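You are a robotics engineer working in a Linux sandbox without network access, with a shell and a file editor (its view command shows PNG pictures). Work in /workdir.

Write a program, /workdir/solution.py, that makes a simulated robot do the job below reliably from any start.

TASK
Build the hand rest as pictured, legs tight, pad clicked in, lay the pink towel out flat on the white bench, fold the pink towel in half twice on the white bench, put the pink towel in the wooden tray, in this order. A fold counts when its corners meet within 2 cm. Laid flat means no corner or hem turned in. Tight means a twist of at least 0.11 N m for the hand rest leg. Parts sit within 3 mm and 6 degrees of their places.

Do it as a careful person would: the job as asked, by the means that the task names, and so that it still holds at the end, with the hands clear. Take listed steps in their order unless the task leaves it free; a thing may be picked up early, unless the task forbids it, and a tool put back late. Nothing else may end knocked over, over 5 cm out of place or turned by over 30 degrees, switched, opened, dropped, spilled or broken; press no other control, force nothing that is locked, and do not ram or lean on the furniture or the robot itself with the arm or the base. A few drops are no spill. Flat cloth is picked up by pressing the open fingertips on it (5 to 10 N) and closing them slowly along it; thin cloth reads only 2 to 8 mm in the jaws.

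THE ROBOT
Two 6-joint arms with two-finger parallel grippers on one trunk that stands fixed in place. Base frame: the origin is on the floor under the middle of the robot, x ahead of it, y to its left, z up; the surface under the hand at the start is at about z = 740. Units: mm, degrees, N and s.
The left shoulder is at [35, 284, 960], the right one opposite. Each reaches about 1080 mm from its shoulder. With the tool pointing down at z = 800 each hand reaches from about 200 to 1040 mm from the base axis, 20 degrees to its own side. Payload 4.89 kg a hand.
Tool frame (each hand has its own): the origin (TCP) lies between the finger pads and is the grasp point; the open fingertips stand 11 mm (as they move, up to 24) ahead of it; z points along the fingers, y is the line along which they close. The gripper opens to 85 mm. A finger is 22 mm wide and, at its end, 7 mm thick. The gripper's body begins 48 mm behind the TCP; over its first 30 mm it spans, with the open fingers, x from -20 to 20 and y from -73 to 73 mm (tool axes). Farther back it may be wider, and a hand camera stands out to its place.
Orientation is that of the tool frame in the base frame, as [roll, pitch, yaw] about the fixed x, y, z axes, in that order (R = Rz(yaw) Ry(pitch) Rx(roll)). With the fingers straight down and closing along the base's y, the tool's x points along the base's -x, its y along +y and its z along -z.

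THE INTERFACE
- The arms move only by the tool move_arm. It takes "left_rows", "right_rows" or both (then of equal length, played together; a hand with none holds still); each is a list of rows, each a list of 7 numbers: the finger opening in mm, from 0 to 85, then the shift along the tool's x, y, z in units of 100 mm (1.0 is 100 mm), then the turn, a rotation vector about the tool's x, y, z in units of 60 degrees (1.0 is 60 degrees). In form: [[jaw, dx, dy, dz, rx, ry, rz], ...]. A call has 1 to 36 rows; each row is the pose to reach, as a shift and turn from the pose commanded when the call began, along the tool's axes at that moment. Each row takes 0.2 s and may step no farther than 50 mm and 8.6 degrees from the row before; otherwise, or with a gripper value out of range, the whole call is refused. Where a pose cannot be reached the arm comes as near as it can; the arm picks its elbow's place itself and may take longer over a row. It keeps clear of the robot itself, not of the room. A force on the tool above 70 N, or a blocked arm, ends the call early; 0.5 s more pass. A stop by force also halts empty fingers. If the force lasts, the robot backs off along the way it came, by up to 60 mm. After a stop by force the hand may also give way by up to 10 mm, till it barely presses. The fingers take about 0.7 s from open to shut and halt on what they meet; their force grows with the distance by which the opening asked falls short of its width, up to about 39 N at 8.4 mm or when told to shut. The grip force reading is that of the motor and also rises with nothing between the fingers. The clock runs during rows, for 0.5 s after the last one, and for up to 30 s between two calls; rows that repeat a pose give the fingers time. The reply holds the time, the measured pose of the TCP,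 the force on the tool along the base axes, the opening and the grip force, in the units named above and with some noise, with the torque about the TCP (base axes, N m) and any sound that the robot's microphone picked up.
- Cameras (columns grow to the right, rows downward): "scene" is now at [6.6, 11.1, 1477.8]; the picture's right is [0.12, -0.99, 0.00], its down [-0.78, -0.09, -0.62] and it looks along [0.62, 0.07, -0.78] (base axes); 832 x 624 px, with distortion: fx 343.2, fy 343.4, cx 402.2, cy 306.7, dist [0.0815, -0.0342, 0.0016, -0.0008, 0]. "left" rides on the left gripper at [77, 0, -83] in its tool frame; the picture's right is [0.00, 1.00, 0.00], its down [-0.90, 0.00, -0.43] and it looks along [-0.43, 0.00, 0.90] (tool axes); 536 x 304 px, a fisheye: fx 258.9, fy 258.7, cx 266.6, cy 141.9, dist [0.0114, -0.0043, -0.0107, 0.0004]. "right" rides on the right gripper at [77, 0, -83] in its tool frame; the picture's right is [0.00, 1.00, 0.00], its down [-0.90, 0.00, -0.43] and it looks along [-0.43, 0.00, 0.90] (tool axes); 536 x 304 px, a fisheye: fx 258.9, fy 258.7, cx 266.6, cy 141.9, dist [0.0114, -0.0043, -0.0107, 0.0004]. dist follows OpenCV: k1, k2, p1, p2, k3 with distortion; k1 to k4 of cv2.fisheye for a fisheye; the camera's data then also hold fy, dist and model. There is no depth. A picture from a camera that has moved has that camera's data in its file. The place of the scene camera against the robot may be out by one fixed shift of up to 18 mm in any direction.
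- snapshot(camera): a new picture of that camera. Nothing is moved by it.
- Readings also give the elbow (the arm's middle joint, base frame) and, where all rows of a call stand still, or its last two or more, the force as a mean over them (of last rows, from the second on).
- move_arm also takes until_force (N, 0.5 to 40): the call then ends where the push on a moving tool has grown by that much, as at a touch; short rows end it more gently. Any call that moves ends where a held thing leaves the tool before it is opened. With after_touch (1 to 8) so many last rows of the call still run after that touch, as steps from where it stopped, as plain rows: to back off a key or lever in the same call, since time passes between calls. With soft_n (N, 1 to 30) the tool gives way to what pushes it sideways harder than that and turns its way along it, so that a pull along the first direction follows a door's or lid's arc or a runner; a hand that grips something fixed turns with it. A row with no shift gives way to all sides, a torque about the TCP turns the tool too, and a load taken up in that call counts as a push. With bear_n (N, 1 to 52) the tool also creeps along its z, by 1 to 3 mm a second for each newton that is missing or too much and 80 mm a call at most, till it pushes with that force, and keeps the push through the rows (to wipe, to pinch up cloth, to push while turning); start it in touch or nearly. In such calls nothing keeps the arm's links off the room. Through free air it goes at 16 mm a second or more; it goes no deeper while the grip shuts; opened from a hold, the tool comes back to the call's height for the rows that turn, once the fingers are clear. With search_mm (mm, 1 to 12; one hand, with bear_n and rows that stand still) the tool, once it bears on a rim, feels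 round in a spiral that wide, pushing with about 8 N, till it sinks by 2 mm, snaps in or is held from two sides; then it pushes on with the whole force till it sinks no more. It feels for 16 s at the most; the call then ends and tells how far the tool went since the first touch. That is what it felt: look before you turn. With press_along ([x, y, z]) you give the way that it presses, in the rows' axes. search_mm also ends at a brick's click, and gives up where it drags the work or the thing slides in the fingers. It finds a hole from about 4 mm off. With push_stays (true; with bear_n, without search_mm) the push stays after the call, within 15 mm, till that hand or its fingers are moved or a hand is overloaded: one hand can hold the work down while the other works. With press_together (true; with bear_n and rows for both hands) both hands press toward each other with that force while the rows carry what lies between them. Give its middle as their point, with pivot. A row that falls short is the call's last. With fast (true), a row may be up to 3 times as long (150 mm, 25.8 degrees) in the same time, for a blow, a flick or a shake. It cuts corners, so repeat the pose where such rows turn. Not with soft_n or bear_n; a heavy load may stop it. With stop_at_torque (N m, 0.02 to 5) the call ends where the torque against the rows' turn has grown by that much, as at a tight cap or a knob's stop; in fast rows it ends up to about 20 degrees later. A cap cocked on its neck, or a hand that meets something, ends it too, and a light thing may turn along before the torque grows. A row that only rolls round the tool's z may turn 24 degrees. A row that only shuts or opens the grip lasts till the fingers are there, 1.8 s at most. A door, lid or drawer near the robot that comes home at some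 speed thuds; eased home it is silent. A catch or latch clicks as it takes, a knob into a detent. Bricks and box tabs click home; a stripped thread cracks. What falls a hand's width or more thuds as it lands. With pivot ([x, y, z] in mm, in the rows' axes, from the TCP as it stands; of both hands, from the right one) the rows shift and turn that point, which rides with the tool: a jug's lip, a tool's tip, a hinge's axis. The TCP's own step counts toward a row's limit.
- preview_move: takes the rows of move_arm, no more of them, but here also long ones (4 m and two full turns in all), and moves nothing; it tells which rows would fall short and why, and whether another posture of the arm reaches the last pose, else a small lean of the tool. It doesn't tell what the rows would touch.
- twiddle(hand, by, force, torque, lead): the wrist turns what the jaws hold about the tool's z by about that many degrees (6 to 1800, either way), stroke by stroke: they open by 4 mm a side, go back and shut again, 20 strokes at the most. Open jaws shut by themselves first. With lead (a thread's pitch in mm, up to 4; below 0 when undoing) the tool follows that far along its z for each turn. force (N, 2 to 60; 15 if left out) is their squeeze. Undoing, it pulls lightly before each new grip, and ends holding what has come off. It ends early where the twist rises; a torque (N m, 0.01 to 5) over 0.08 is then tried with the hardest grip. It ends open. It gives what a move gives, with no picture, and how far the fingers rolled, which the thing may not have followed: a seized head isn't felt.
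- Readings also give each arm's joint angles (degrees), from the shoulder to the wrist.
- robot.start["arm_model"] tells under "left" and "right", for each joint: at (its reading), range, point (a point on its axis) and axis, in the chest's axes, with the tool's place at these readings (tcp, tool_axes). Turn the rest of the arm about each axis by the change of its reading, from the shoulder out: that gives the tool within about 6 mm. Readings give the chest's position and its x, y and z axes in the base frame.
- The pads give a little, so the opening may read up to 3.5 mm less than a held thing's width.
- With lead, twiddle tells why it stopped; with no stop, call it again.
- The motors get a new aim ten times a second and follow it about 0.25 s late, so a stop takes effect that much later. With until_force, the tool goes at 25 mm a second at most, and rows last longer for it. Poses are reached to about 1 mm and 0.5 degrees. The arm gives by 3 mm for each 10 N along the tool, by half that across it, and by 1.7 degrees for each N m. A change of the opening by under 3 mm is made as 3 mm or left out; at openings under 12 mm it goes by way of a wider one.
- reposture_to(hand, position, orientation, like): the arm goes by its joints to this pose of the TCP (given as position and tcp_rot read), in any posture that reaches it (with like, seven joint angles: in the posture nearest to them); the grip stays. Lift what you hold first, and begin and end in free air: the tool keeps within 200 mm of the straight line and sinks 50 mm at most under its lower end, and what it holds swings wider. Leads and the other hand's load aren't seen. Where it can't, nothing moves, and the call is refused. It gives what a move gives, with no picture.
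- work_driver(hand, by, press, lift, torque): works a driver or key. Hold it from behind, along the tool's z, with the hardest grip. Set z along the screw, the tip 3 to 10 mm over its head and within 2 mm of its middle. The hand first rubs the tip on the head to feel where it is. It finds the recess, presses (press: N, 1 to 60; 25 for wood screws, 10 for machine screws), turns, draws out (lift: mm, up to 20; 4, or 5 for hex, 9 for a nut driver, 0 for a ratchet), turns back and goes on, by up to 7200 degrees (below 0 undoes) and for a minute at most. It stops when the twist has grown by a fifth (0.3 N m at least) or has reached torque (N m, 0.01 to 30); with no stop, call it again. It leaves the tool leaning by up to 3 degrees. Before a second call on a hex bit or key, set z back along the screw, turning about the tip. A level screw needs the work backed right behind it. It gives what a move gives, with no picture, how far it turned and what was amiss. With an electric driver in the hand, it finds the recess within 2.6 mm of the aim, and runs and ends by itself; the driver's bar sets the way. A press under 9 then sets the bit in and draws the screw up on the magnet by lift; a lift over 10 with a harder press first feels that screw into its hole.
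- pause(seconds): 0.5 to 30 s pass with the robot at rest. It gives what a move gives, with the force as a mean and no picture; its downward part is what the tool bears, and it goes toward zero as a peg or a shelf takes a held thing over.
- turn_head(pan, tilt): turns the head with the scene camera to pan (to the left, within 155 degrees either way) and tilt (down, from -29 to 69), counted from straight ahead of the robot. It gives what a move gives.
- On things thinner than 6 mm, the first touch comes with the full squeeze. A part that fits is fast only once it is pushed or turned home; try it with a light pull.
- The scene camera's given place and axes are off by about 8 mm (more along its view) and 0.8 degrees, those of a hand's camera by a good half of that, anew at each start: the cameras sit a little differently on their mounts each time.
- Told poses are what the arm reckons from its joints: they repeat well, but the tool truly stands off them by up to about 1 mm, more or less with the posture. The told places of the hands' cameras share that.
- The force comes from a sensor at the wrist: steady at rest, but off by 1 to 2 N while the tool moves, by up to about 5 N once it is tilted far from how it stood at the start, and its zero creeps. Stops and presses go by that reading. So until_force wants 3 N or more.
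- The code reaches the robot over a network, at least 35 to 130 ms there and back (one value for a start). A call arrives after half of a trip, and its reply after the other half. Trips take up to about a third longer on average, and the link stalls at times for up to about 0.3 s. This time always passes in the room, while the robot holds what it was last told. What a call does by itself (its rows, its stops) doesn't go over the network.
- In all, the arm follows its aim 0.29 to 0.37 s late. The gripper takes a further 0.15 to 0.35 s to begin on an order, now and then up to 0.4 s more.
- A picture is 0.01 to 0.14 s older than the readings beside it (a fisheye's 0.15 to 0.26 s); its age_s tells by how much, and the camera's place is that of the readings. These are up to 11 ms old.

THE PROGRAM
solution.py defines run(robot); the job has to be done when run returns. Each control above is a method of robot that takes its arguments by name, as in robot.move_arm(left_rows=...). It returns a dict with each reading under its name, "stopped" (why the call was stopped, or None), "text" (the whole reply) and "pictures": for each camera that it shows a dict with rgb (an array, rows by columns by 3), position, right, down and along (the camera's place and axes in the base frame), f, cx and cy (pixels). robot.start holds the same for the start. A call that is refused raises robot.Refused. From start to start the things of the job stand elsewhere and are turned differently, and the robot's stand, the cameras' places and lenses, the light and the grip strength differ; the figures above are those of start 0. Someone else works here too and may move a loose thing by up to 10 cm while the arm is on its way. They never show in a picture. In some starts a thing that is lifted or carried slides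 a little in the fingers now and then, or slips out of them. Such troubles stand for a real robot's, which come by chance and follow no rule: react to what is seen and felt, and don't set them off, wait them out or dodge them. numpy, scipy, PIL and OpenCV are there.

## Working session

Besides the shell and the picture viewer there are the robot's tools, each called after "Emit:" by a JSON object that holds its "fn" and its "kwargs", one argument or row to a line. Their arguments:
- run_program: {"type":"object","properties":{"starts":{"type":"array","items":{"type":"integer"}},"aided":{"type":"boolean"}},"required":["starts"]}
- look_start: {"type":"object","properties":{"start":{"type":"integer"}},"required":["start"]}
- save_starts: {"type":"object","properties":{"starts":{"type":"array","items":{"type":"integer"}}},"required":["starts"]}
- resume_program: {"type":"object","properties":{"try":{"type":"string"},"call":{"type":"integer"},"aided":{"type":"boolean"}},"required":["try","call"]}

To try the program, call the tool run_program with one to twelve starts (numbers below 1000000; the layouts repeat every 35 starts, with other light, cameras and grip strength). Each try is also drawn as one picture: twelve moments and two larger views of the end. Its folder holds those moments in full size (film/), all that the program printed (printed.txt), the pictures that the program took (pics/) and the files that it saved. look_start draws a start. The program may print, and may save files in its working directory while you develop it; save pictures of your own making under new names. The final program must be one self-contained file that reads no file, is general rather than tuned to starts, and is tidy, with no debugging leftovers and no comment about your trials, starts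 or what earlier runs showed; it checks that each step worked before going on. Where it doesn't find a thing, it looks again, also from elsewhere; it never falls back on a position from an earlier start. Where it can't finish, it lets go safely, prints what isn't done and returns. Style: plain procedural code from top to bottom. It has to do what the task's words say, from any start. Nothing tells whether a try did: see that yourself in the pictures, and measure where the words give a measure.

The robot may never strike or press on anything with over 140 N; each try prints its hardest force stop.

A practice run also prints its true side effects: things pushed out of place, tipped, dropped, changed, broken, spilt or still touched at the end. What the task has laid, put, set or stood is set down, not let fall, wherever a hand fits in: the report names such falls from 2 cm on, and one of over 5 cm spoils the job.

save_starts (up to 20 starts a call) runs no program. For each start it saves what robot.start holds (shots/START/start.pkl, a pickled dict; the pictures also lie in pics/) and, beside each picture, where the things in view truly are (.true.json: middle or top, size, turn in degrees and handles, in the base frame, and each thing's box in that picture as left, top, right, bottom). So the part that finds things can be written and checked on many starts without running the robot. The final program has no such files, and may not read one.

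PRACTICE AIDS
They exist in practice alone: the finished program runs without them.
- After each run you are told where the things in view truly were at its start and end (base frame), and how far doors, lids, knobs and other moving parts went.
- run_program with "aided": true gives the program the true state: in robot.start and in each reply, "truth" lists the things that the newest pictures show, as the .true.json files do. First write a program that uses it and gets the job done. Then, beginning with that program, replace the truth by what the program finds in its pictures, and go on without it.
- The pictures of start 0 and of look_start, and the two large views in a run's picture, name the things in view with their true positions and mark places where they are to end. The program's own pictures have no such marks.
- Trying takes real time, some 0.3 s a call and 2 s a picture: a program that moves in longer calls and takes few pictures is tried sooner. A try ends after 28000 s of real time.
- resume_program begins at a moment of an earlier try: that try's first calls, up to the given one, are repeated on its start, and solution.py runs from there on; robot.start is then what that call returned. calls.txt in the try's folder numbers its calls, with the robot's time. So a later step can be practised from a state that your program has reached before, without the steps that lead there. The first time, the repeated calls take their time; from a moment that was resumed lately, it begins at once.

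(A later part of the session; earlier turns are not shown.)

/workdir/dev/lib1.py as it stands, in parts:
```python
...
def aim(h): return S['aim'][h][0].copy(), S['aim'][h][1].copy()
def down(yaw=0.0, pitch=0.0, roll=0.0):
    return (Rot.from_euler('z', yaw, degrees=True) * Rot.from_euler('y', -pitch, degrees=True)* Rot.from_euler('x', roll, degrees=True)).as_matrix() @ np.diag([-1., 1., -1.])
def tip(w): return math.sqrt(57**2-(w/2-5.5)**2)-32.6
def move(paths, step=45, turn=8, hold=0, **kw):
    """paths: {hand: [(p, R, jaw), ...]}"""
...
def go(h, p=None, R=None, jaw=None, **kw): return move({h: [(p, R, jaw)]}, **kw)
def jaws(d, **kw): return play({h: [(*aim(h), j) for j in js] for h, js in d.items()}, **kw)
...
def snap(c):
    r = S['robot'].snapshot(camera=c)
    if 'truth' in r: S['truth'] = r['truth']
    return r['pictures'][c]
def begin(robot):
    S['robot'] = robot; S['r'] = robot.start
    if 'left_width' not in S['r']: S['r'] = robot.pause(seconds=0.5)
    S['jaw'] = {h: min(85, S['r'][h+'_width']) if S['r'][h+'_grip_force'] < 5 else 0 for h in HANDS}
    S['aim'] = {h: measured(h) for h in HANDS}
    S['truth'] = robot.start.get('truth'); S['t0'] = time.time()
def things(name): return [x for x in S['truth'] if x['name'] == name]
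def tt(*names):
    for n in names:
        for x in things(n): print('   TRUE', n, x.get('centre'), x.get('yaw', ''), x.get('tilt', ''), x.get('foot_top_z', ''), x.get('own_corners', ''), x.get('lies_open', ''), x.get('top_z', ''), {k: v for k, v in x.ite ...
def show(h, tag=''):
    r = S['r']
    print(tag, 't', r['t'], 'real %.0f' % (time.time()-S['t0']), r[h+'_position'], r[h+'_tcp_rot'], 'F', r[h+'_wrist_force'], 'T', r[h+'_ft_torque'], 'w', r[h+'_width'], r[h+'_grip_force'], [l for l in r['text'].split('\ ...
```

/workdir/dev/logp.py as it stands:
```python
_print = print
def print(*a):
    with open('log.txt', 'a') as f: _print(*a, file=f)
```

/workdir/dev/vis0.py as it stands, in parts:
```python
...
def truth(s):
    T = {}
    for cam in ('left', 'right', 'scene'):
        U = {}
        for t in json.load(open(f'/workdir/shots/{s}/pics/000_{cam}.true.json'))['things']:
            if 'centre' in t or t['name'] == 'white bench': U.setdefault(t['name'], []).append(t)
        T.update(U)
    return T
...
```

```bash
cd /workdir; cat dev/e5.py; cat dev/vis0.py dev/mont.py dev/pick.py
```

```text
def unit(v): v = np.asarray(v, float); return v/np.linalg.norm(v)
def ang(v): return math.degrees(math.atan2(v[1], v[0]))
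def wrap(a): return (a+180) % 360-180
def corners(cam='scene'):
    snap(cam); tt('pink towel')
    if not things('pink towel'): snap('scene'); tt('pink towel')
    return np.array(things('pink towel')[0]['own_corners'])
def pinch(spots, w=40, force=6, top=745, pic=False):
    move({h: [([*g, 880], R, w), ([*g, top+tip(w)+2], None, None, 30)] for h, (g, R) in spots.items()})
    jaws({h: [w]*2+list(np.arange(w-10, 14, -10))+[0] for h in spots}, bear_n=force)
    for h in spots:
        show(h, 'pinch')
        if pic: snap(h)
def look(c, z=1000):
    move({'left': [([*aim('left')[0][:2], max(900, aim('left')[0][2])],), ([c[0]+60, c[1], z], down(0, -15), 85)], 'right': [([*aim('right')[0][:2], max(900, aim('right')[0][2])],), ([450, S['yb']-120, 1000], down(0), 85)]})
    C = corners('left'); snap('scene'); return C
def run(robot):
    begin(robot); k = which(robot)
    V = [3, 4, 5, 6, 8, 13, 19, 20, 24, 15, 25, 11].index(k)
    w1, b1 = [(40, 15), (30, 12), (40, 8)][V % 3]; lean1 = [0, 30][V//3 % 2]
    w2, b2 = [(50, 30), (50, 20), (64, 38)][V % 3]; lean2 = [0, 30][V//6]; frac = [0.5, 0.4][V//3 % 2]
    ridge = [0, 90][V % 2]
    print('variant', (w1, b1, lean1), (w2, b2, lean2, frac), ridge)
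    b = things('purple work board')[0]['centre']; tr = [t for t in things('wooden tray') if 'centre' in t][0]
    a = math.radians(tr['yaw']); ty = tr['centre'][1]-100*abs(math.sin(a))-135*abs(math.cos(a))
    xe = b[0]-200; yb = S['yb'] = b[1]+135; x0 = max(xe+25, 290); yc = yb+140+min(55, (ty-yb-280)*0.6)
    tw = things('pink towel')[0]
    c = np.array(tw['own_corners'][0]); d = unit((np.array(tw['centre'])-c)[:2])
    pinch({'left': (c[:2]+d*18, down(ang(-d)))})
    move({'left': [([*c[:2], 900], None, None, 30), ([x0, yb+130, 1260], down(0, 0), None, 40)]}, hold=3, turn=8.5); show('left', 'hang')
    corners()
    move({'left': [([x0+20, yb+130, 1225],), ([x0+140, yb+130, 1150], None, None, 30), ([x0+500, yb+130, 820], down(0, 25), None, 30)]}); show('left', 'strip')
    go('right', [x0+150, yb+130, 930], down(0, -25))
    C = corners('right')
    d = unit((C[0]-C[2])[:2])
    pinch({'right': (C[2, :2]+d*20, down(ang(d)))})
    move({'left': [([x0+440, yb+150, 1030], None, None, 30), ([x0+425, yb+270, 1030],)], 'right': [([x0+50, yb+150, 1030], down(0, 0), None, 30), ([x0+15, yb+270, 1030],)]})
    go('right', [x0-30, yb+270, 1030], step=5, until_force=3); show('right', 'stretch'); corners()
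    pl, pr = aim('left')[0], aim('right')[0]+[12, 0, 0]
    move({h: [(p+[0, -10, -40],), (p+[0, -70, -90], None, None, 25), (p+[0, -235, -245], None, None, 25)] for h, p in zip(HANDS, (pl, pr))})
    jaws({'left': [50]})
    move({'left': [(aim('left')[0]+[0, 0, 120],), ([x0+240, yb+220, 950], down(0, -15), 85)]})
    C = corners('left'); snap('scene')
    e = unit((C[1]-C[2])[:2]); n = np.array([e[1], -e[0]])
    pinch({'left': (C[1, :2]-e*16+n*15, down(ang(e)))}, pic=True)
    move({'left': [([*aim('left')[0][:2], 920], None, None, 30), ([x0+50, yc+110, 1160], down(70))], 'right': [([*aim('right')[0][:2], 920], None, None, 30), ([x0+50, yc-110, 1160], down(90))]})
    xs = max(x0-60, 235)
    move({'left': [([xs, yc+112, 1160], down(90))], 'right': [([xs, yc-112, 1160],)]})
    move({'left': [([xs, yc+140, 1160],)], 'right': [([xs, yc-140, 1160],)]}, step=3, until_force=3); show('left', 'stretch'); show('right', 'stretch'); corners()
    ys = {'left': aim('left')[0][1]-4, 'right': aim('right')[0][1]+4}
    move({h: [([xs+15, ys[h], 1120],), ([xs+100, ys[h], 1060], None, None, 20), ([x0+335, ys[h], 785], None, None, 25), ([x0+340, ys[h], 776],)] for h in HANDS})
    show('left', 'laid'); show('right', 'laid')
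    jaws({'left': [45], 'right': [45]})
    C = look([x0+184, yc], 1060)
    if things('pink towel')[0]['lies_open'] < 0.9: return
    o = np.argsort(C[:, 0]); near = sorted(o[:2], key=lambda i: -C[i, 1]); far = sorted(o[2:], key=lambda i: -C[i, 1])
    def grips(C, pair, b):
        e = unit((C[pair[0]]-C[pair[1]])[:2]); n = np.array([e[1], -e[0]])
        return {'left': (C[pair[0], :2]-e*16+n*b, down(ang(e))), 'right': (C[pair[1], :2]+e*16+n*b, down(ang(-e)))}
    G = grips(C, far, -b1); pinch(G, w1, pic=True)
    T = grips(C, near, b1+w1)
    move({h: [([*(G[h][0]+(T[h][0]-G[h][0])*f), z], None, None, 25) for f, z in ((0.02, 790), (0.4, 875), (0.6, 875))] for h in HANDS}); show('left', 'mid')
    C = corners('left'); snap('right'); snap('scene')
    T = grips(C, near, b1+w1/2)
    L = Rot.from_euler('y', -lean1, degrees=True).as_matrix()
    def tcp(xy, z, R): return np.array([*xy, z])-R[:, 2]*24
    move({h: [(tcp(T[h][0]+[25, 0], 780, L @ T[h][1]), L @ T[h][1], None, 20), (tcp(T[h][0], 757, L @ T[h][1]), None, None, 12)] for h in HANDS}); show('left', 'land'); show('right', 'land')
    corners('left')
    jaws({'left': [40], 'right': [40]}); corners('left')
    print('FOLD1'); C = look([x0+100, yc], 950)
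    print('ERR1', [(C[f]-C[n_]).tolist() for f, n_ in zip(far, near)])
    s = 1 if lean2 else 0; sg = 1 if s == 0 else -1
    def grip2(C, i, b):
        e = unit((C[near[0]]-C[near[1]])[:2]); n = np.array([e[1], -e[0]])
        return (C[near[i], :2]+C[far[i], :2])/2+n*184*frac+e*b*(1 if i else -1), down(ang(n))
    g, R = grip2(C, s, b2); t0, _ = grip2(C, 1-s, b2+w2/2); C0 = C
    pinch({'left': (g, R)}, w2, 7, 750, True)
    move({'left': [([*(g+(t0-g)*f), z], None, None, 25) for f, z in ((0.02, 795), (0.35, 845), (0.5, 845))]}); show('left', 'mid')
    C = corners('left'); snap('scene')
    t = t0+(C-C0)[near[1-s], :2]
    L = Rot.from_euler('x', -lean2, degrees=True).as_matrix()
    move({'left': [(tcp(t+[0, 15*sg], 800, L @ R), L @ R, None, 20), (tcp(t, 767, L @ R), None, None, 12)]}); show('left', 'land'); corners('left')
    jaws({'left': [w2]}); corners('left')
    print('FOLD2'); C = look(things('pink towel')[0]['centre'], 900)
    print('ERR2', (C-C[near[1-s]]).tolist())
    m = things('pink towel')[0]['centre']
    yaw = ang(-R[:, 0])
    pinch({'left': (m[:2], down(yaw-ridge))}, 85, 8, 765, True)
    go('left', aim('left')[0]+[0, 0, 130], step=25); show('left', 'lifted'); corners('left'); snap('scene')
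    tc = tr['centre']
    move({'left': [([tc[0], tc[1], 890], down(tr['yaw']+90-ridge), None, 30), ([tc[0], tc[1], 795], None, None, 15)]}); show('left', 'in tray'); corners('left')
    jaws({'left': [60, 85]})
    print('TRAY'); C = look(tc, 900)
    print('ERR3', (C-C[near[1-s]]).tolist())
import numpy as np, cv2, json
def load(f):
    d = json.load(open(f[:-4]+'.json'))
    for k in ('position','right','down','along','dist'): d[k] = np.array(d[k], float)
    d['rgb'] = cv2.imread(f)[..., ::-1].copy()
    return d
def project(pic, P):
    P = np.asarray(P, float)
    q = (P - pic['position']) @ np.array([pic['right'], pic['down'], pic['along']]).T
    k = pic['dist']
    if pic['model'] == 'fisheye':
        r = np.hypot(q[..., 0], q[..., 1]) + 1e-9
        th = np.arctan2(r, q[..., 2])
        s = th*(1+k[0]*th**2+k[1]*th**4+k[2]*th**6+k[3]*th**8)/r
        x, y = q[..., 0]*s, q[..., 1]*s
        bad = th > 1.2
    else:
        x, y = q[..., 0]/q[..., 2], q[..., 1]/q[..., 2]
        r2 = x*x+y*y
        s = 1+k[0]*r2+k[1]*r2**2+k[4]*r2**3
        x, y = x*s+2*k[2]*x*y+k[3]*(r2+2*x*x), y*s+k[2]*(r2+2*y*y)+2*k[3]*x*y
        bad = (q[..., 2] <= 0) | (r2 > 2.6)
    uv = np.stack([pic['f']*x+pic['cx'], pic['fy']*y+pic['cy']], -1)
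    uv[bad] = -1000
    return uv
def rays(pic, uv):
    uv = np.asarray(uv, float).reshape(-1, 1, 2)
    K = np.array([[pic['f'], 0, pic['cx']], [0, pic['fy'], pic['cy']], [0, 0, 1]])
    if pic['model'] == 'fisheye': n = cv2.fisheye.undistortPoints(uv, K, pic['dist'])
    else: n = cv2.undistortPoints(uv, K, pic['dist'])
    n = np.c_[n.reshape(-1, 2), np.ones(len(uv))]
    d = n @ np.array([pic['right'], pic['down'], pic['along']])
    return d/np.linalg.norm(d, axis=1)[:, None]
def onplane(pic, uv, z):
    d = rays(pic, uv)
    return pic['position'] + d*((z-pic['position'][2])/d[:, 2])[:, None]
def ortho(pic, c, half, z, res=0.5, grid=10):
    hx, hy = (half, half) if np.isscalar(half) else half
    xs = c[0]+hx-np.arange(0, 2*hx+res/2, res); ys = c[1]+hy-np.arange(0, 2*hy+res/2, res)
    X, Y = np.meshgrid(xs, ys, indexing='ij')
    uv = project(pic, np.stack([X, Y, X*0+z], -1)).astype(np.float32)
    im = cv2.remap(pic['rgb'], uv[..., 0], uv[..., 1], cv2.INTER_CUBIC)[..., ::-1].copy()
    if grid:
        for i, x in enumerate(xs):
            if abs((x-c[0])/grid-round((x-c[0])/grid)) < 1e-6:
                for j, y in enumerate(ys):
                    if abs((y-c[1])/grid-round((y-c[1])/grid)) < 1e-6:
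                        big = abs((x-c[0]) % 50) < 1e-6 and abs((y-c[1]) % 50) < 1e-6
                        cv2.circle(im, (j, i), 2 if big else 1, (0, 0, 255) if big else (255, 255, 0), -1)
    return im
def truth(s):
    T = {}
    for cam in ('left', 'right', 'scene'):
        U = {}
        for t in json.load(open(f'/workdir/shots/{s}/pics/000_{cam}.true.json'))['things']:
            if 'centre' in t or t['name'] == 'white bench': U.setdefault(t['name'], []).append(t)
        T.update(U)
    return T
def boxpts(t):
    a = np.radians(t['yaw']); R = np.array([[np.cos(a), -np.sin(a)], [np.sin(a), np.cos(a)]])
    return np.array([[1, 1], [1, -1], [-1, -1], [-1, 1]])*np.array(t['size'][:2])/2 @ R.T + t['centre'][:2]
#!/usr/bin/env python3
# mont.py out cols scale [-r] files...
import sys, cv2, numpy as np, os
out, cols, sc = sys.argv[1], int(sys.argv[2]), float(sys.argv[3])
fs = sys.argv[4:]
rot = False
if fs[0] == '-r': rot = True; fs = fs[1:]
ims = []
for f in fs:
    im = cv2.imread(f)
    if rot: im = cv2.rotate(im, cv2.ROTATE_180)
    im = cv2.resize(im, None, fx=sc, fy=sc, interpolation=cv2.INTER_CUBIC if sc > 1 else cv2.INTER_AREA)
    parts = f.split('/')
    lab = (parts[1][:3] + ' ' if parts[0] == 'runs' else '') + os.path.basename(f)[:-4]
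    cv2.putText(im, lab, (4, 14), 0, 0.5, (0, 0, 0), 3); cv2.putText(im, lab, (4, 14), 0, 0.5, (0, 255, 255), 1)
    ims.append(im)
H = max(i.shape[0] for i in ims); W = max(i.shape[1] for i in ims)
rows = (len(ims) + cols - 1)//cols
M = np.zeros((rows*H, cols*W, 3), np.uint8)
for k, i in enumerate(ims):
    M[k//cols*H:k//cols*H+i.shape[0], k % cols*W:k % cols*W+i.shape[1]] = i
cv2.imwrite(out, M)
#!/usr/bin/env python3
# pick.py runglob cam idx...
import sys, glob, re
for r in sorted(glob.glob(sys.argv[1]), key=lambda s: [int(x) for x in re.findall(r'\d+', s)]):
    fs = sorted(glob.glob(f'{r}/pics/*_{sys.argv[2]}.png'), key=lambda f: int(f.split('/')[-1].split('_')[0]))
    for i in sys.argv[3:]:
        if -len(fs) <= int(i) < len(fs): print(fs[int(i)])
```

```bash
cd /workdir; ls runs/007_start3/pics | grep png | tr '\n' ' '; python3 dev/mont.py w/a.png 4 0.9 -r $(python3 dev/pick.py 'runs/007_start[35]' left -12 -11 -10 -9 -8 -7 -6 -5 -4 -3 -2 -1); grep -h -E "variant|ERR" runs/007*/log.txt
```

```text
000_left.png 000_right.png 000_scene.png 006_scene.png 010_right.png 017_scene.png 022_left.png 023_scene.png 027_left.png 032_scene.png 038_left.png 039_scene.png 043_left.png 044_right.png 046_left.png 047_right.png 048_scene.png 050_left.png 052_left.png 055_left.png 056_scene.png 060_left.png 062_left.png 063_scene.png 065_left.png 067_left.png 070_left.png 071_scene.png 075_left.png 077_left.png 078_scene.png 080_left.png 084_left.png 085_scene.png variant (40, 8, 30) (64, 38, 30, 0.4) 90
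variant (40, 8, 30) (64, 38, 0, 0.4) 90
variant (40, 15, 30) (50, 30, 30, 0.4) 90
ERR1 [[17.0, -3.0, 29.0], [6.0, 3.0, 10.0]]
ERR2 [[0.0, 0.0, 0.0], [9.0, -1.0, 10.0], [21.0, -274.0, 9.0], [15.0, -277.0, -1.0]]
ERR3 [[0.0, 0.0, 0.0], [9.0, 21.0, 5.0], [-31.0, -90.0, -1.0], [7.0, -122.0, -1.0]]
variant (40, 15, 0) (50, 30, 30, 0.5) 0
ERR1 [[12.0, -2.0, 12.0], [12.0, 5.0, 9.0]]
ERR2 [[0.0, 0.0, 0.0], [11.0, -2.0, 11.0], [16.0, -68.0, 42.0], [6.0, -88.0, 27.0]]
ERR3 [[0.0, 0.0, 0.0], [-15.0, 44.0, 0.0], [-21.0, 50.0, 1.0], [-31.0, 39.0, 24.0]]
variant (30, 12, 0) (50, 20, 30, 0.5) 90
ERR1 [[8.0, 1.0, 12.0], [5.0, 5.0, 14.0]]
ERR2 [[0.0, 0.0, 0.0], [6.0, 2.0, 9.0], [9.0, 5.0, 13.0], [7.0, -71.0, 48.0]]
ERR3 [[0.0, 0.0, 0.0], [-10.0, 4.0, 12.0], [-3.0, 13.0, 10.0], [-50.0, -44.0, 10.0]]
variant (40, 8, 0) (64, 38, 30, 0.5) 0
ERR1 [[11.0, 2.0, 13.0], [4.0, 4.0, 15.0]]
ERR2 [[0.0, 0.0, 0.0], [11.0, 1.0, 13.0], [13.0, -91.0, 39.0], [29.0, -132.0, 34.0]]
ERR3 [[0.0, 0.0, 0.0], [11.0, 25.0, 0.0], [2.0, -22.0, 48.0], [14.0, -60.0, 21.0]]
variant (30, 12, 30) (50, 20, 30, 0.4) 0
ERR1 [[90.0, 24.0, 23.0], [151.0, 83.0, 6.0]]
ERR2 [[0.0, 0.0, 0.0], [92.0, 20.0, 15.0], [99.0, 50.0, 17.0], [151.0, -131.0, 13.0]]
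ERR3 [[0.0, 0.0, 0.0], [63.0, -13.0, 6.0], [72.0, 10.0, 0.0], [113.0, -105.0, 6.0]]
variant (40, 15, 0) (50, 30, 0, 0.5) 0
ERR1 [[15.0, -8.0, 8.0], [22.0, 8.0, 22.0]]
ERR2 [[4.0, 61.0, 21.0], [20.0, 71.0, 25.0], [15.0, 10.0, 16.0], [0.0, 0.0, 0.0]]
ERR3 [[-35.0, -55.0, 2.0], [-15.0, -73.0, 21.0], [-15.0, 2.0, 2.0], [0.0, 0.0, 0.0]]
variant (30, 12, 0) (50, 20, 0, 0.5) 90
variant (40, 8, 0) (64, 38, 0, 0.5) 0
ERR1 [[14.0, 2.0, 9.0], [5.0, 5.0, 14.0]]
ERR2 [[-13.0, 80.0, 21.0], [1.0, 87.0, 30.0], [6.0, 5.0, 14.0], [0.0, 0.0, 0.0]]
ERR3 [[-15.0, 31.0, 26.0], [1.0, 36.0, 42.0], [6.0, -46.0, 6.0], [0.0, 0.0, 0.0]]
variant (40, 15, 30) (50, 30, 0, 0.4) 90
ERR1 [[14.0, -8.0, 8.0], [17.0, 0.0, 8.0]]
ERR2 [[-3.0, 78.0, 21.0], [11.0, 66.0, 32.0], [15.0, -2.0, 8.0], [0.0, 0.0, 0.0]]
ERR3 [[-77.0, 45.0, 21.0], [-63.0, 34.0, 33.0], [-46.0, -20.0, 0.0], [0.0, 0.0, 0.0]]
variant (30, 12, 30) (50, 20, 0, 0.4) 0
ERR1 [[45.0, -2.0, 7.0], [192.0, 70.0, 5.0]]
ERR2 [[86.0, 94.0, 27.0], [162.0, 15.0, 54.0], [198.0, 49.0, 5.0], [0.0, 0.0, 0.0]]
ERR3 [[22.0, 81.0, 41.0], [80.0, -4.0, 27.0], [122.0, 32.0, 28.0], [0.0, 0.0, 0.0]]
```

View /workdir/w/a.png

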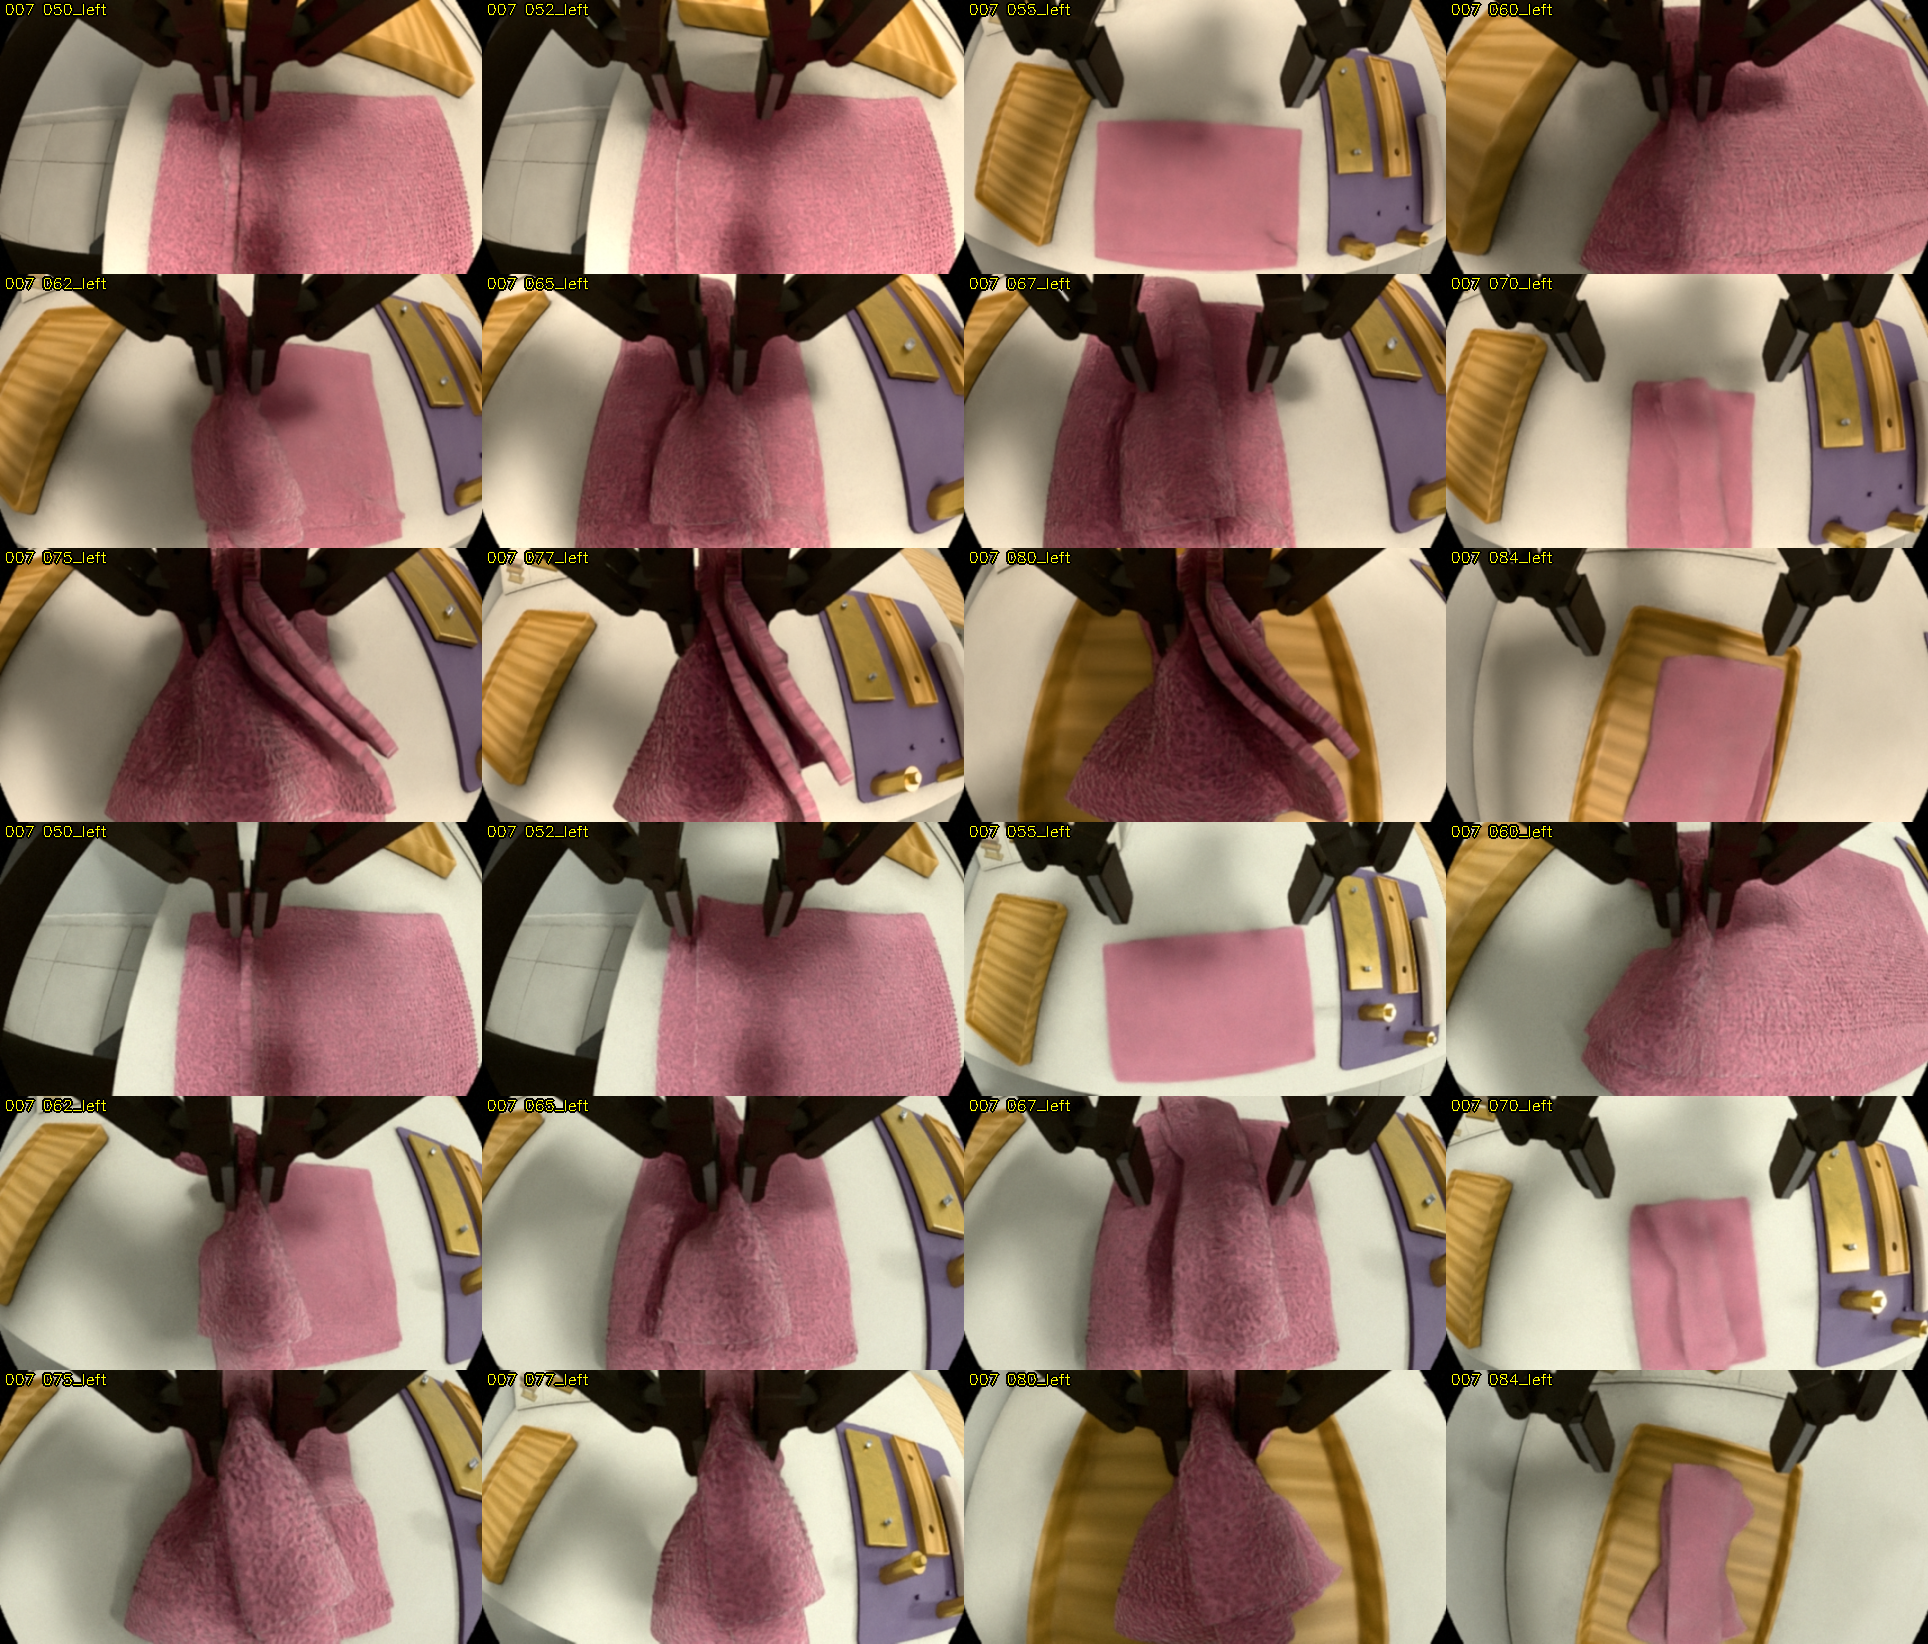

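```bash
cd /workdir; sed -n 50,60p runs/007_start3/calls.txt | cut -c1-200; grep -n -A12 FOLD1 runs/007_start3/log.txt | cut -c1-420; python3 - <<'E'
import sys; sys.path.insert(0,'dev')
from vis0 import *
for s in range(35):
    T=truth(s); t=T['wooden tray'][0]; b=T['purple work board'][0]['centre']
    print(s, b[:2], t['centre'][:2], t['yaw'], round(np.hypot(t['centre'][0]-60,t['centre'][1]+420)), end=' | ')
E
grep -h pinch runs/007_start{3,5,8,19,20,24}/log.txt | awk '{print $(NF-2), $(NF-1)}' | tr '\n' ';'
```

```text
50 99.7 s snapshot
51 102.1 s move_arm
52 102.2 s snapshot
53 103.7 s move_arm
54 103.8 s snapshot
55 105.5 s move_arm
56 105.6 s snapshot
57 105.7 s snapshot
58 107.7 s move_arm
59 113.7 s move_arm
60 113.8 s snapshot
26:FOLD1
27-   TRUE pink towel [427.0, 77.0, 746.0]    [[331.0, 219.0, 743.0], [346.0, 211.0, 751.0], [347.0, -52.0, 769.0], [325.0, -60.0, 747.0]] 0.53 769.0 {}
28-ERR1 [[15.0, -8.0, 8.0], [22.0, 8.0, 22.0]]
29-pinch t 97.2 real 646 [430.3, 182.3, 770.2] [179.9, 0.3, 178.9] F [1.4, -1.3, 7.1] T [-0.01, 0.02, 0.01] w 10.5 22.9 []
30-mid t 99.5 real 668 [428.9, 90.4, 841.3] [179.8, 0.1, 178.9] F [0.3, 0.6, -0.8] T [-0.08, 0.05, 0.03] w 10.1 22.0 []
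31-   TRUE pink towel [427.0, 58.0, 768.0]    [[341.0, 91.0, 774.0], [358.0, 112.0, 790.0], [345.0, -34.0, 768.0], [327.0, -44.0, 747.0]] 0.31 835.0 {}
32-land t 102.1 real 698 [431.2, 13.0, 788.4] [179.8, 0.1, 178.9] F [0.2, 0.9, 3.3] T [0.0, 0.07, 0.04] w 10.1 22.2 []
33-   TRUE pink towel [428.0, 27.0, 755.0]    [[337.0, 34.0, 764.0], [356.0, 43.0, 769.0], [343.0, -35.0, 765.0], [327.0, -44.0, 747.0]] 0.26 787.0 {}
34-   TRUE pink towel [429.0, 38.0, 755.0]    [[335.0, 37.0, 768.0], [353.0, 45.0, 772.0], [345.0, -25.0, 765.0], [329.0, -35.0, 747.0]] 0.25 790.0 {}
35-FOLD2
36-   TRUE pink towel [428.0, 37.0, 755.0]    [[332.0, 26.0, 768.0], [348.0, 36.0, 772.0], [343.0, -25.0, 763.0], [328.0, -35.0, 747.0]] 0.26 792.0 {}
37-ERR2 [[4.0, 61.0, 21.0], [20.0, 71.0, 25.0], [15.0, 10.0, 16.0], [0.0, 0.0, 0.0]]
38-pinch t 113.7 real 785 [428.4, 37.5, 774.2] [179.6, 0.0, 179.0] F [1.0, 0.9, 9.0] T [0.29, 0.02, 0.01] w 16.8 25.0 []
0 [550.0, -245.0] [534.0, 455.0] -73.0 995 | 1 [550.0, -295.0] [527.0, 393.0] -110.0 938 | 2 [550.0, -145.0] [538.0, 502.0] -119.0 1039 | 3 [500.0, -245.0] [489.0, 362.0] -105.0 892 | 4 [500.0, -195.0] [504.0, 504.0] -108.0 1025 | 5 [500.0, -245.0] [475.0, 437.0] -104.0 952 | 6 [400.0, -295.0] [382.0, 307.0] -79.0 795 | 7 [600.0, -295.0] [583.0, 401.0] -83.0 973 | 8 [500.0, -145.0] [505.0, 545.0] -101.0 1063 | 9 [550.0, -195.0] [503.0, 459.0] -93.0 984 | 10 [550.0, -245.0] [531.0, 380.0] -66.0 928 | 11 [600.0, -195.0] [610.0, 482.0] -85.0 1056 | 12 [550.0, -245.0] [561.0, 460.0] -106.0 1013 | 13 [500.0, -145.0] [495.0, 567.0] -81.0 1079 | 14 [550.0, -295.0] [569.0, 373.0] -72.0 942 | 15 [450.0, -245.0] [479.0, 342.0] -97.0 870 | 16 [500.0, -195.0] [515.0, 518.0] -105.0 1043 | 17 [450.0, -145.0] [459.0, 530.0] -113.0 1030 | 18 [550.0, -345.0] [518.0,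 337.0] -97.0 885 | 19 [400.0, -245.0] [399.0, 386.0] -62.0 874 | 20 [600.0, -345.0] [626.0, 356.0] -103.0 960 | 21 [450.0, -195.0] [435.0, 495.0] -100.0 989 | 22 [500.0, -245.0] [537.0, 417.0] -92.0 963 | 23 [500.0, -145.0] [497.0, 481.0] -81.0 1001 | 24 [550.0, -195.0] [508.0, 450.0] -96.0 979 | 25 [550.0, -145.0] [534.0, 546.0] -67.0 1076 | 26 [450.0, -245.0] [420.0, 452.0] -94.0 943 | 27 [500.0, -295.0] [536.0, 347.0] -85.0 903 | 28 [550.0, -195.0] [540.0, 508.0] -63.0 1045 | 29 [550.0, -245.0] [551.0, 352.0] -88.0 915 | 30 [450.0, -245.0] [457.0, 451.0] -60.0 957 | 31 [500.0, -295.0] [536.0, 386.0] -84.0 936 | 32 [600.0, -295.0] [557.0, 322.0] -89.0 893 | 33 [550.0, -295.0] [498.0, 409.0] -89.0 938 | 34 [500.0, -245.0] [484.0, 389.0] -82.0 913 | 6.3 20.5;4.4 25.6;4.4 25.8;4.0 26.0;4.8 25.6;10.5 22.9;16.8 25.0;3.9 33.2;4.4 33.1;4.8 21.5;3.2 33.0;3.7 32.5;9.2 32.4;17.9 28.7;4.4 28.6;5.2 18.5;4.8 29.0;4.4 28.6;0.0 23.2;7.8 27.0;20.0 26.6;3.6 8.9;4.4 35.6;7.5 34.3;4.4 35.9;3.2 36.0;8.8 33.9;17.2 33.2;5.2 21.5;4.4 20.7;8.5 22.6;4.8 9.4;3.7 34.7;8.5 34.6;17.8 35.0;4.0 42.8;4.4 42.8;4.0 43.2;4.0 42.6;3.6 42.8;8.0 37.6;16.8 42.0;
```

```bash
cd /workdir; sed -n 38,50p runs/007_start20/calls.txt | tr '\n' ';'; grep -n -B6 -A3 FOLD1 runs/007_start20/log.txt | cut -c1-250
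cat > dev/tl.py <<'E'
def unit(v): v = np.asarray(v, float); return v/np.linalg.norm(v)
def ang(v): return math.degrees(math.atan2(v[1], v[0]))
def wrap(a): return (a+180) % 360-180
def corners(cam='scene', quiet=False):
    snap(cam)
    if not things('pink towel'): snap('scene')
    if not quiet: tt('pink towel')
    return np.array(things('pink towel')[0]['own_corners'])
def pinch(spots, w=40, force=6, top=745, pic=False):
    move({h: [([*g, 880], R, w), ([*g, top+tip(w)+2], None, None, 30)] for h, (g, R) in spots.items()})
    jaws({h: [w]*2+list(np.arange(w-10, 14, -10))+[0] for h in spots}, bear_n=force)
    for h in spots:
        show(h, 'pinch')
        if pic: snap(h)
def tcp(xy, z, R): return np.array([*xy, z])-R[:, 2]*24
def rx(a): return Rot.from_euler('x', a, degrees=True).as_matrix()
def ry(a): return Rot.from_euler('y', a, degrees=True).as_matrix()
def report(tag):
    C = np.array(things('pink towel')[0]['own_corners']); t = things('pink towel')[0]
    b = C[np.argmin(C[:, 2])]
    s = '%s spread %.0f %s top %.0f open %.2f c %s' % (tag, max(np.linalg.norm((p-q)[:2]) for p in C for q in C), (C[np.argsort(C[:, 2])]-b).astype(int).tolist()[1:], t['top_z'], t['lies_open'], t['centre'])
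    print(s); _print(s)
E
cat > dev/e6.py <<'E'
def look(c, tag):
    move({'left': [([*aim('left')[0][:2], 880],), ([c[0]+30, c[1], 880], down(0, -15), 85)]})
    C = corners('left'); snap('right'); report(tag); return C
def run(robot):
    begin(robot)
    C = corners('left'); m = np.array(things('pink towel')[0]['centre'][:2])
    o = np.argsort(-C[:, 1]); e = unit((C[o[:2]].mean(0)-C[o[2:]].mean(0))[:2]); n = np.array([e[1], -e[0]])
    mid = C[:, :2].mean(0)+n*80
    go('right', [m[0]-215, m[1]-20, 900], down(0, 30), 85); go('right', [m[0]-215, m[1]-20, 790])
    R = down(ang(n))
    pinch({'left': (mid, R)}, 50, 7, 750, True); snap('right')
    go('left', [*mid, 900], step=20); corners('left'); snap('right')
    move({'left': [([*(mid-e*50), 900], None, None, 20), ([*(mid-e*20), 865], None, None, 15), ([*(mid+e*30), 820], None, None, 15)]}); corners('left'); snap('right')
    move({'left': [([*(mid+e*70), 780], None, None, 15)]}); corners('left'); snap('right'); show('left', 'laid')
    jaws({'left': [70]}); snap('right')
    look(mid, 'FOLD2')
    for ridge, off in ((90, 0), (0, 0)):
        m = np.array(things('pink towel')[0]['centre'][:2])+n*off
        pinch({'left': (m, down(ang(n)-ridge))}, 85, 8, 765, True); snap('right')
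        go('left', [*m, 880], step=25); corners('left'); snap('right')
        go('left', [*m, 790], step=15); corners('left'); snap('right'); show('left', 'down')
        jaws({'left': [60, 85]})
        look(m, 'CARRY %d' % ridge)
E
cd dev; cat lib1.py logp.py tl.py e6.py > ../solution.py
```

```text
38 81.5 s move_arm;39 81.6 s snapshot;40 83.0 s move_arm;41 83.1 s snapshot;42 86.8 s move_arm;43 86.8 s snapshot;44 86.9 s snapshot;45 89.2 s move_arm;46 93.4 s move_arm;47 93.5 s snapshot;48 95.8 s move_arm;49 95.8 s snapshot;50 95.8 s snapshot;20-mid t 78.7 real 535 [600.7, 118.0, 873.2] [-179.8, 0.1, -92.4] F [-0.2, -0.1, 0.2] T [-0.04, -0.01, -0.02] w 4.8 9.9 []
21-   TRUE pink towel [574.0, 0.0, 768.0]    [[443.0, 147.0, 745.0], [603.0, 134.0, 850.0], [591.0, -139.0, 848.0], [430.0, -131.0, 743.0]] 0.62 862.0 {}
22-land t 81.5 real 575 [468.6, 129.7, 779.5] [-179.9, 0.1, -92.4] F [0.1, -0.7, 0.4] T [-0.06, -0.01, 0.0] w 4.8 9.6 []
23-land t 81.5 real 575 [458.1, -115.0, 777.3] [-180.0, 0.4, 87.1] F [0.5, 0.9, -0.2] T [-0.02, 0.0, 0.03] w 3.7 34.7 []
24-   TRUE pink towel [523.0, 5.0, 747.0]    [[435.0, 146.0, 745.0], [471.0, 146.0, 756.0], [459.0, -130.0, 753.0], [424.0, -131.0, 743.0]] 0.52 767.0 {}
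25-   TRUE pink towel [523.0, 5.0, 747.0]    [[435.0, 146.0, 745.0], [453.0, 145.0, 770.0], [446.0, -123.0, 776.0], [425.0, -131.0, 743.0]] 0.52 776.0 {}
26:FOLD1
27-   TRUE pink towel [522.0, 5.0, 746.0]    [[435.0, 146.0, 745.0], [443.0, 147.0, 757.0], [430.0, -126.0, 757.0], [425.0, -131.0, 743.0]] 0.52 759.0 {}
28-ERR1 [[8.0, 1.0, 12.0], [5.0, 5.0, 14.0]]
29-pinch t 93.4 real 643 [520.6, -111.6, 769.5] [179.7, -0.1, 178.1] F [-0.6, 1.6, 6.5] T [0.02, 0.03, 0.0] w 8.5 34.6 []
```

Emit:
{"fn": "resume_program", "kwargs": {
  "try": "007_start20",
  "call": 44,
  "aided": true
}}

```text
start 20: the program ran to its end; ended at 142 s after 49 calls; force stops 0; side effects: none; picture: runs/008_start20/film.png
truly, at the start (base frame, mm): hand rest deck middle [645.0, -347.0, 754.0], turned 0.0 degrees; hand rest leg middle [448.0, -301.0, 780.0], turned -171.0 degrees; hand rest leg middle [478.0, -346.0, 780.0], turned -113.0 degrees; wrist pad middle [645.0, -435.0, 762.0], turned 0.0 degrees; pink towel middle [581.0, 39.0, 767.0], its own corners [[504.0, 139.0, 743.0], [637.0, 57.0, 743.0], [499.0, -46.0, 745.0], [621.0, 131.0, 743.0]], 21% lying open; white bench top [795.0, -10.0, 740.0], turned 90.0 degrees; wooden tray top [626.0, 356.0, 746.0], turned -103.0 degrees; purple work board middle [600.0, -345.0, 747.0], turned -90.0 degrees; hand rest base middle [645.0, -253.0, 756.0], turned 0.0 degrees; wooden tray middle [626.0, 356.0, 754.0], turned -103.0 degrees
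truly, at the end (base frame, mm): hand rest deck middle [645.0, -347.0, 754.0], turned 0.0 degrees; hand rest leg middle [448.0, -301.0, 780.0], turned -171.0 degrees; hand rest leg middle [478.0, -346.0, 780.0], turned -113.0 degrees; wrist pad middle [645.0, -435.0, 762.0], turned 0.0 degrees; pink towel middle [521.0, 9.0, 761.0], its own corners [[439.0, -10.0, 743.0], [455.0, 2.0, 748.0], [436.0, -55.0, 772.0], [442.0, -60.0, 743.0]], 21% lying open; wooden tray top [626.0, 356.0, 746.0], turned -103.0 degrees; hand rest base middle [645.0, -253.0, 756.0], turned 0.0 degrees; wooden tray middle [626.0, 356.0, 754.0], turned -103.0 degrees; pink sleeve middle [725.0, 40.0, 542.0], turned -90.0 degrees; purple work board middle [600.0, -345.0, 747.0], turned -90.0 degrees; black sleeve middle [725.0, 110.0, 538.0], turned -90.0 degrees
FOLD2 spread 46 [[18, 12, 0], [-5, -28, 0], [-12, -12, 26]] top 776 open 0.26 c [524.0, 13.0, 755.0]
CARRY 90 spread 52 [[-19, -7, 0], [8, 16, 2], [-43, 7, 19]] top 779 open 0.25 c [523.0, 14.0, 757.0]
CARRY 0 spread 63 [[3, -50, 0], [16, 12, 5], [-3, -45, 29]] top 793 open 0.21 c [521.0, 9.0, 761.0]
```

```bash
cd /workdir; d=$(ls -d runs/008*); cut -c1-200 $d/log.txt; python3 dev/mont.py w/a.png 4 0.9 -r $(ls $d/pics/*_right.png)
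```

```text
   TRUE pink towel [522.0, 5.0, 746.0]    [[435.0, 146.0, 745.0], [443.0, 147.0, 757.0], [430.0, -126.0, 757.0], [425.0, -131.0, 743.0]] 0.52 759.0 {}
pinch t 97.5 real 23 [513.6, 5.1, 770.9] [-179.9, 0.0, 177.8] F [0.1, -0.9, 8.0] T [-0.04, -0.04, 0.0] w 8.5 34.7 []
   TRUE pink towel [520.0, 9.0, 814.0]    [[435.0, 29.0, 743.0], [458.0, 45.0, 749.0], [436.0, -21.0, 766.0], [433.0, 2.0, 743.0]] 0.1 893.0 {}
   TRUE pink towel [522.0, -2.0, 770.0]    [[435.0, -10.0, 743.0], [454.0, -2.0, 743.0], [422.0, -53.0, 765.0], [433.0, -23.0, 742.0]] 0.21 814.0 {}
   TRUE pink towel [523.0, 26.0, 756.0]    [[435.0, -9.0, 743.0], [455.0, 2.0, 743.0], [424.0, -22.0, 776.0], [428.0, -35.0, 745.0]] 0.24 778.0 {}
laid t 104.5 real 115 [516.1, 76.3, 779.3] [-179.7, 0.3, 177.8] F [-0.7, -1.3, 5.0] T [-0.13, -0.04, 0.0] w 8.1 31.9 []
   TRUE pink towel [524.0, 13.0, 755.0]    [[436.0, -29.0, 743.0], [454.0, -17.0, 743.0], [424.0, -41.0, 769.0], [431.0, -57.0, 743.0]] 0.26 776.0 {}
FOLD2 spread 46 [[18, 12, 0], [-5, -28, 0], [-12, -12, 26]] top 776 open 0.26 c [524.0, 13.0, 755.0]
pinch t 118.2 real 185 [523.9, 13.3, 777.9] [179.7, 0.1, 87.5] F [-0.3, -0.8, 9.8] T [-0.1, -0.08, -0.05] w 18.1 34.3 []
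   TRUE pink towel [525.0, 13.0, 837.0]    [[509.0, -53.0, 787.0], [521.0, -35.0, 798.0], [476.0, -42.0, 809.0], [494.0, -59.0, 792.0]] 0.12 887.0 {}
   TRUE pink towel [524.0, 14.0, 763.0]    [[493.0, -51.0, 743.0], [507.0, -38.0, 748.0], [448.0, -19.0, 765.0], [475.0, -53.0, 744.0]] 0.17 800.0 {}
down t 122.0 real 254 [524.3, 12.9, 787.3] [179.9, 0.0, 87.5] F [-0.7, 0.2, 4.3] T [-0.11, -0.13, -0.01] w 17.8 33.5 []
   TRUE pink towel [523.0, 14.0, 757.0]    [[480.0, -52.0, 743.0], [488.0, -36.0, 745.0], [437.0, -45.0, 762.0], [461.0, -59.0, 743.0]] 0.25 779.0 {}
CARRY 90 spread 52 [[-19, -7, 0], [8, 16, 2], [-43, 7, 19]] top 779 open 0.25 c [523.0, 14.0, 757.0]
pinch t 134.7 real 312 [523.7, 13.7, 777.1] [179.7, -0.2, 177.5] F [-0.5, 2.0, 10.3] T [-0.09, -0.02, -0.05] w 18.5 32.3 []
   TRUE pink towel [521.0, 14.0, 848.0]    [[444.0, -18.0, 804.0], [455.0, 2.0, 807.0], [444.0, -38.0, 841.0], [445.0, -35.0, 814.0]] 0.14 890.0 {}
   TRUE pink towel [521.0, 12.0, 764.0]    [[441.0, -16.0, 743.0], [453.0, 1.0, 746.0], [447.0, -46.0, 768.0], [450.0, -50.0, 743.0]] 0.17 800.0 {}
down t 138.5 real 376 [521.9, 14.3, 786.4] [179.8, -0.3, 177.5] F [-0.2, 0.2, 1.0] T [-0.1, 0.01, -0.02] w 18.1 30.5 []
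   TRUE pink towel [521.0, 9.0, 761.0]    [[439.0, -10.0, 743.0], [455.0, 2.0, 748.0], [436.0, -55.0, 772.0], [442.0, -60.0, 743.0]] 0.21 793.0 {}
CARRY 0 spread 63 [[3, -50, 0], [16, 12, 5], [-3, -45, 29]] top 793 open 0.21 c [521.0, 9.0, 761.0]
```

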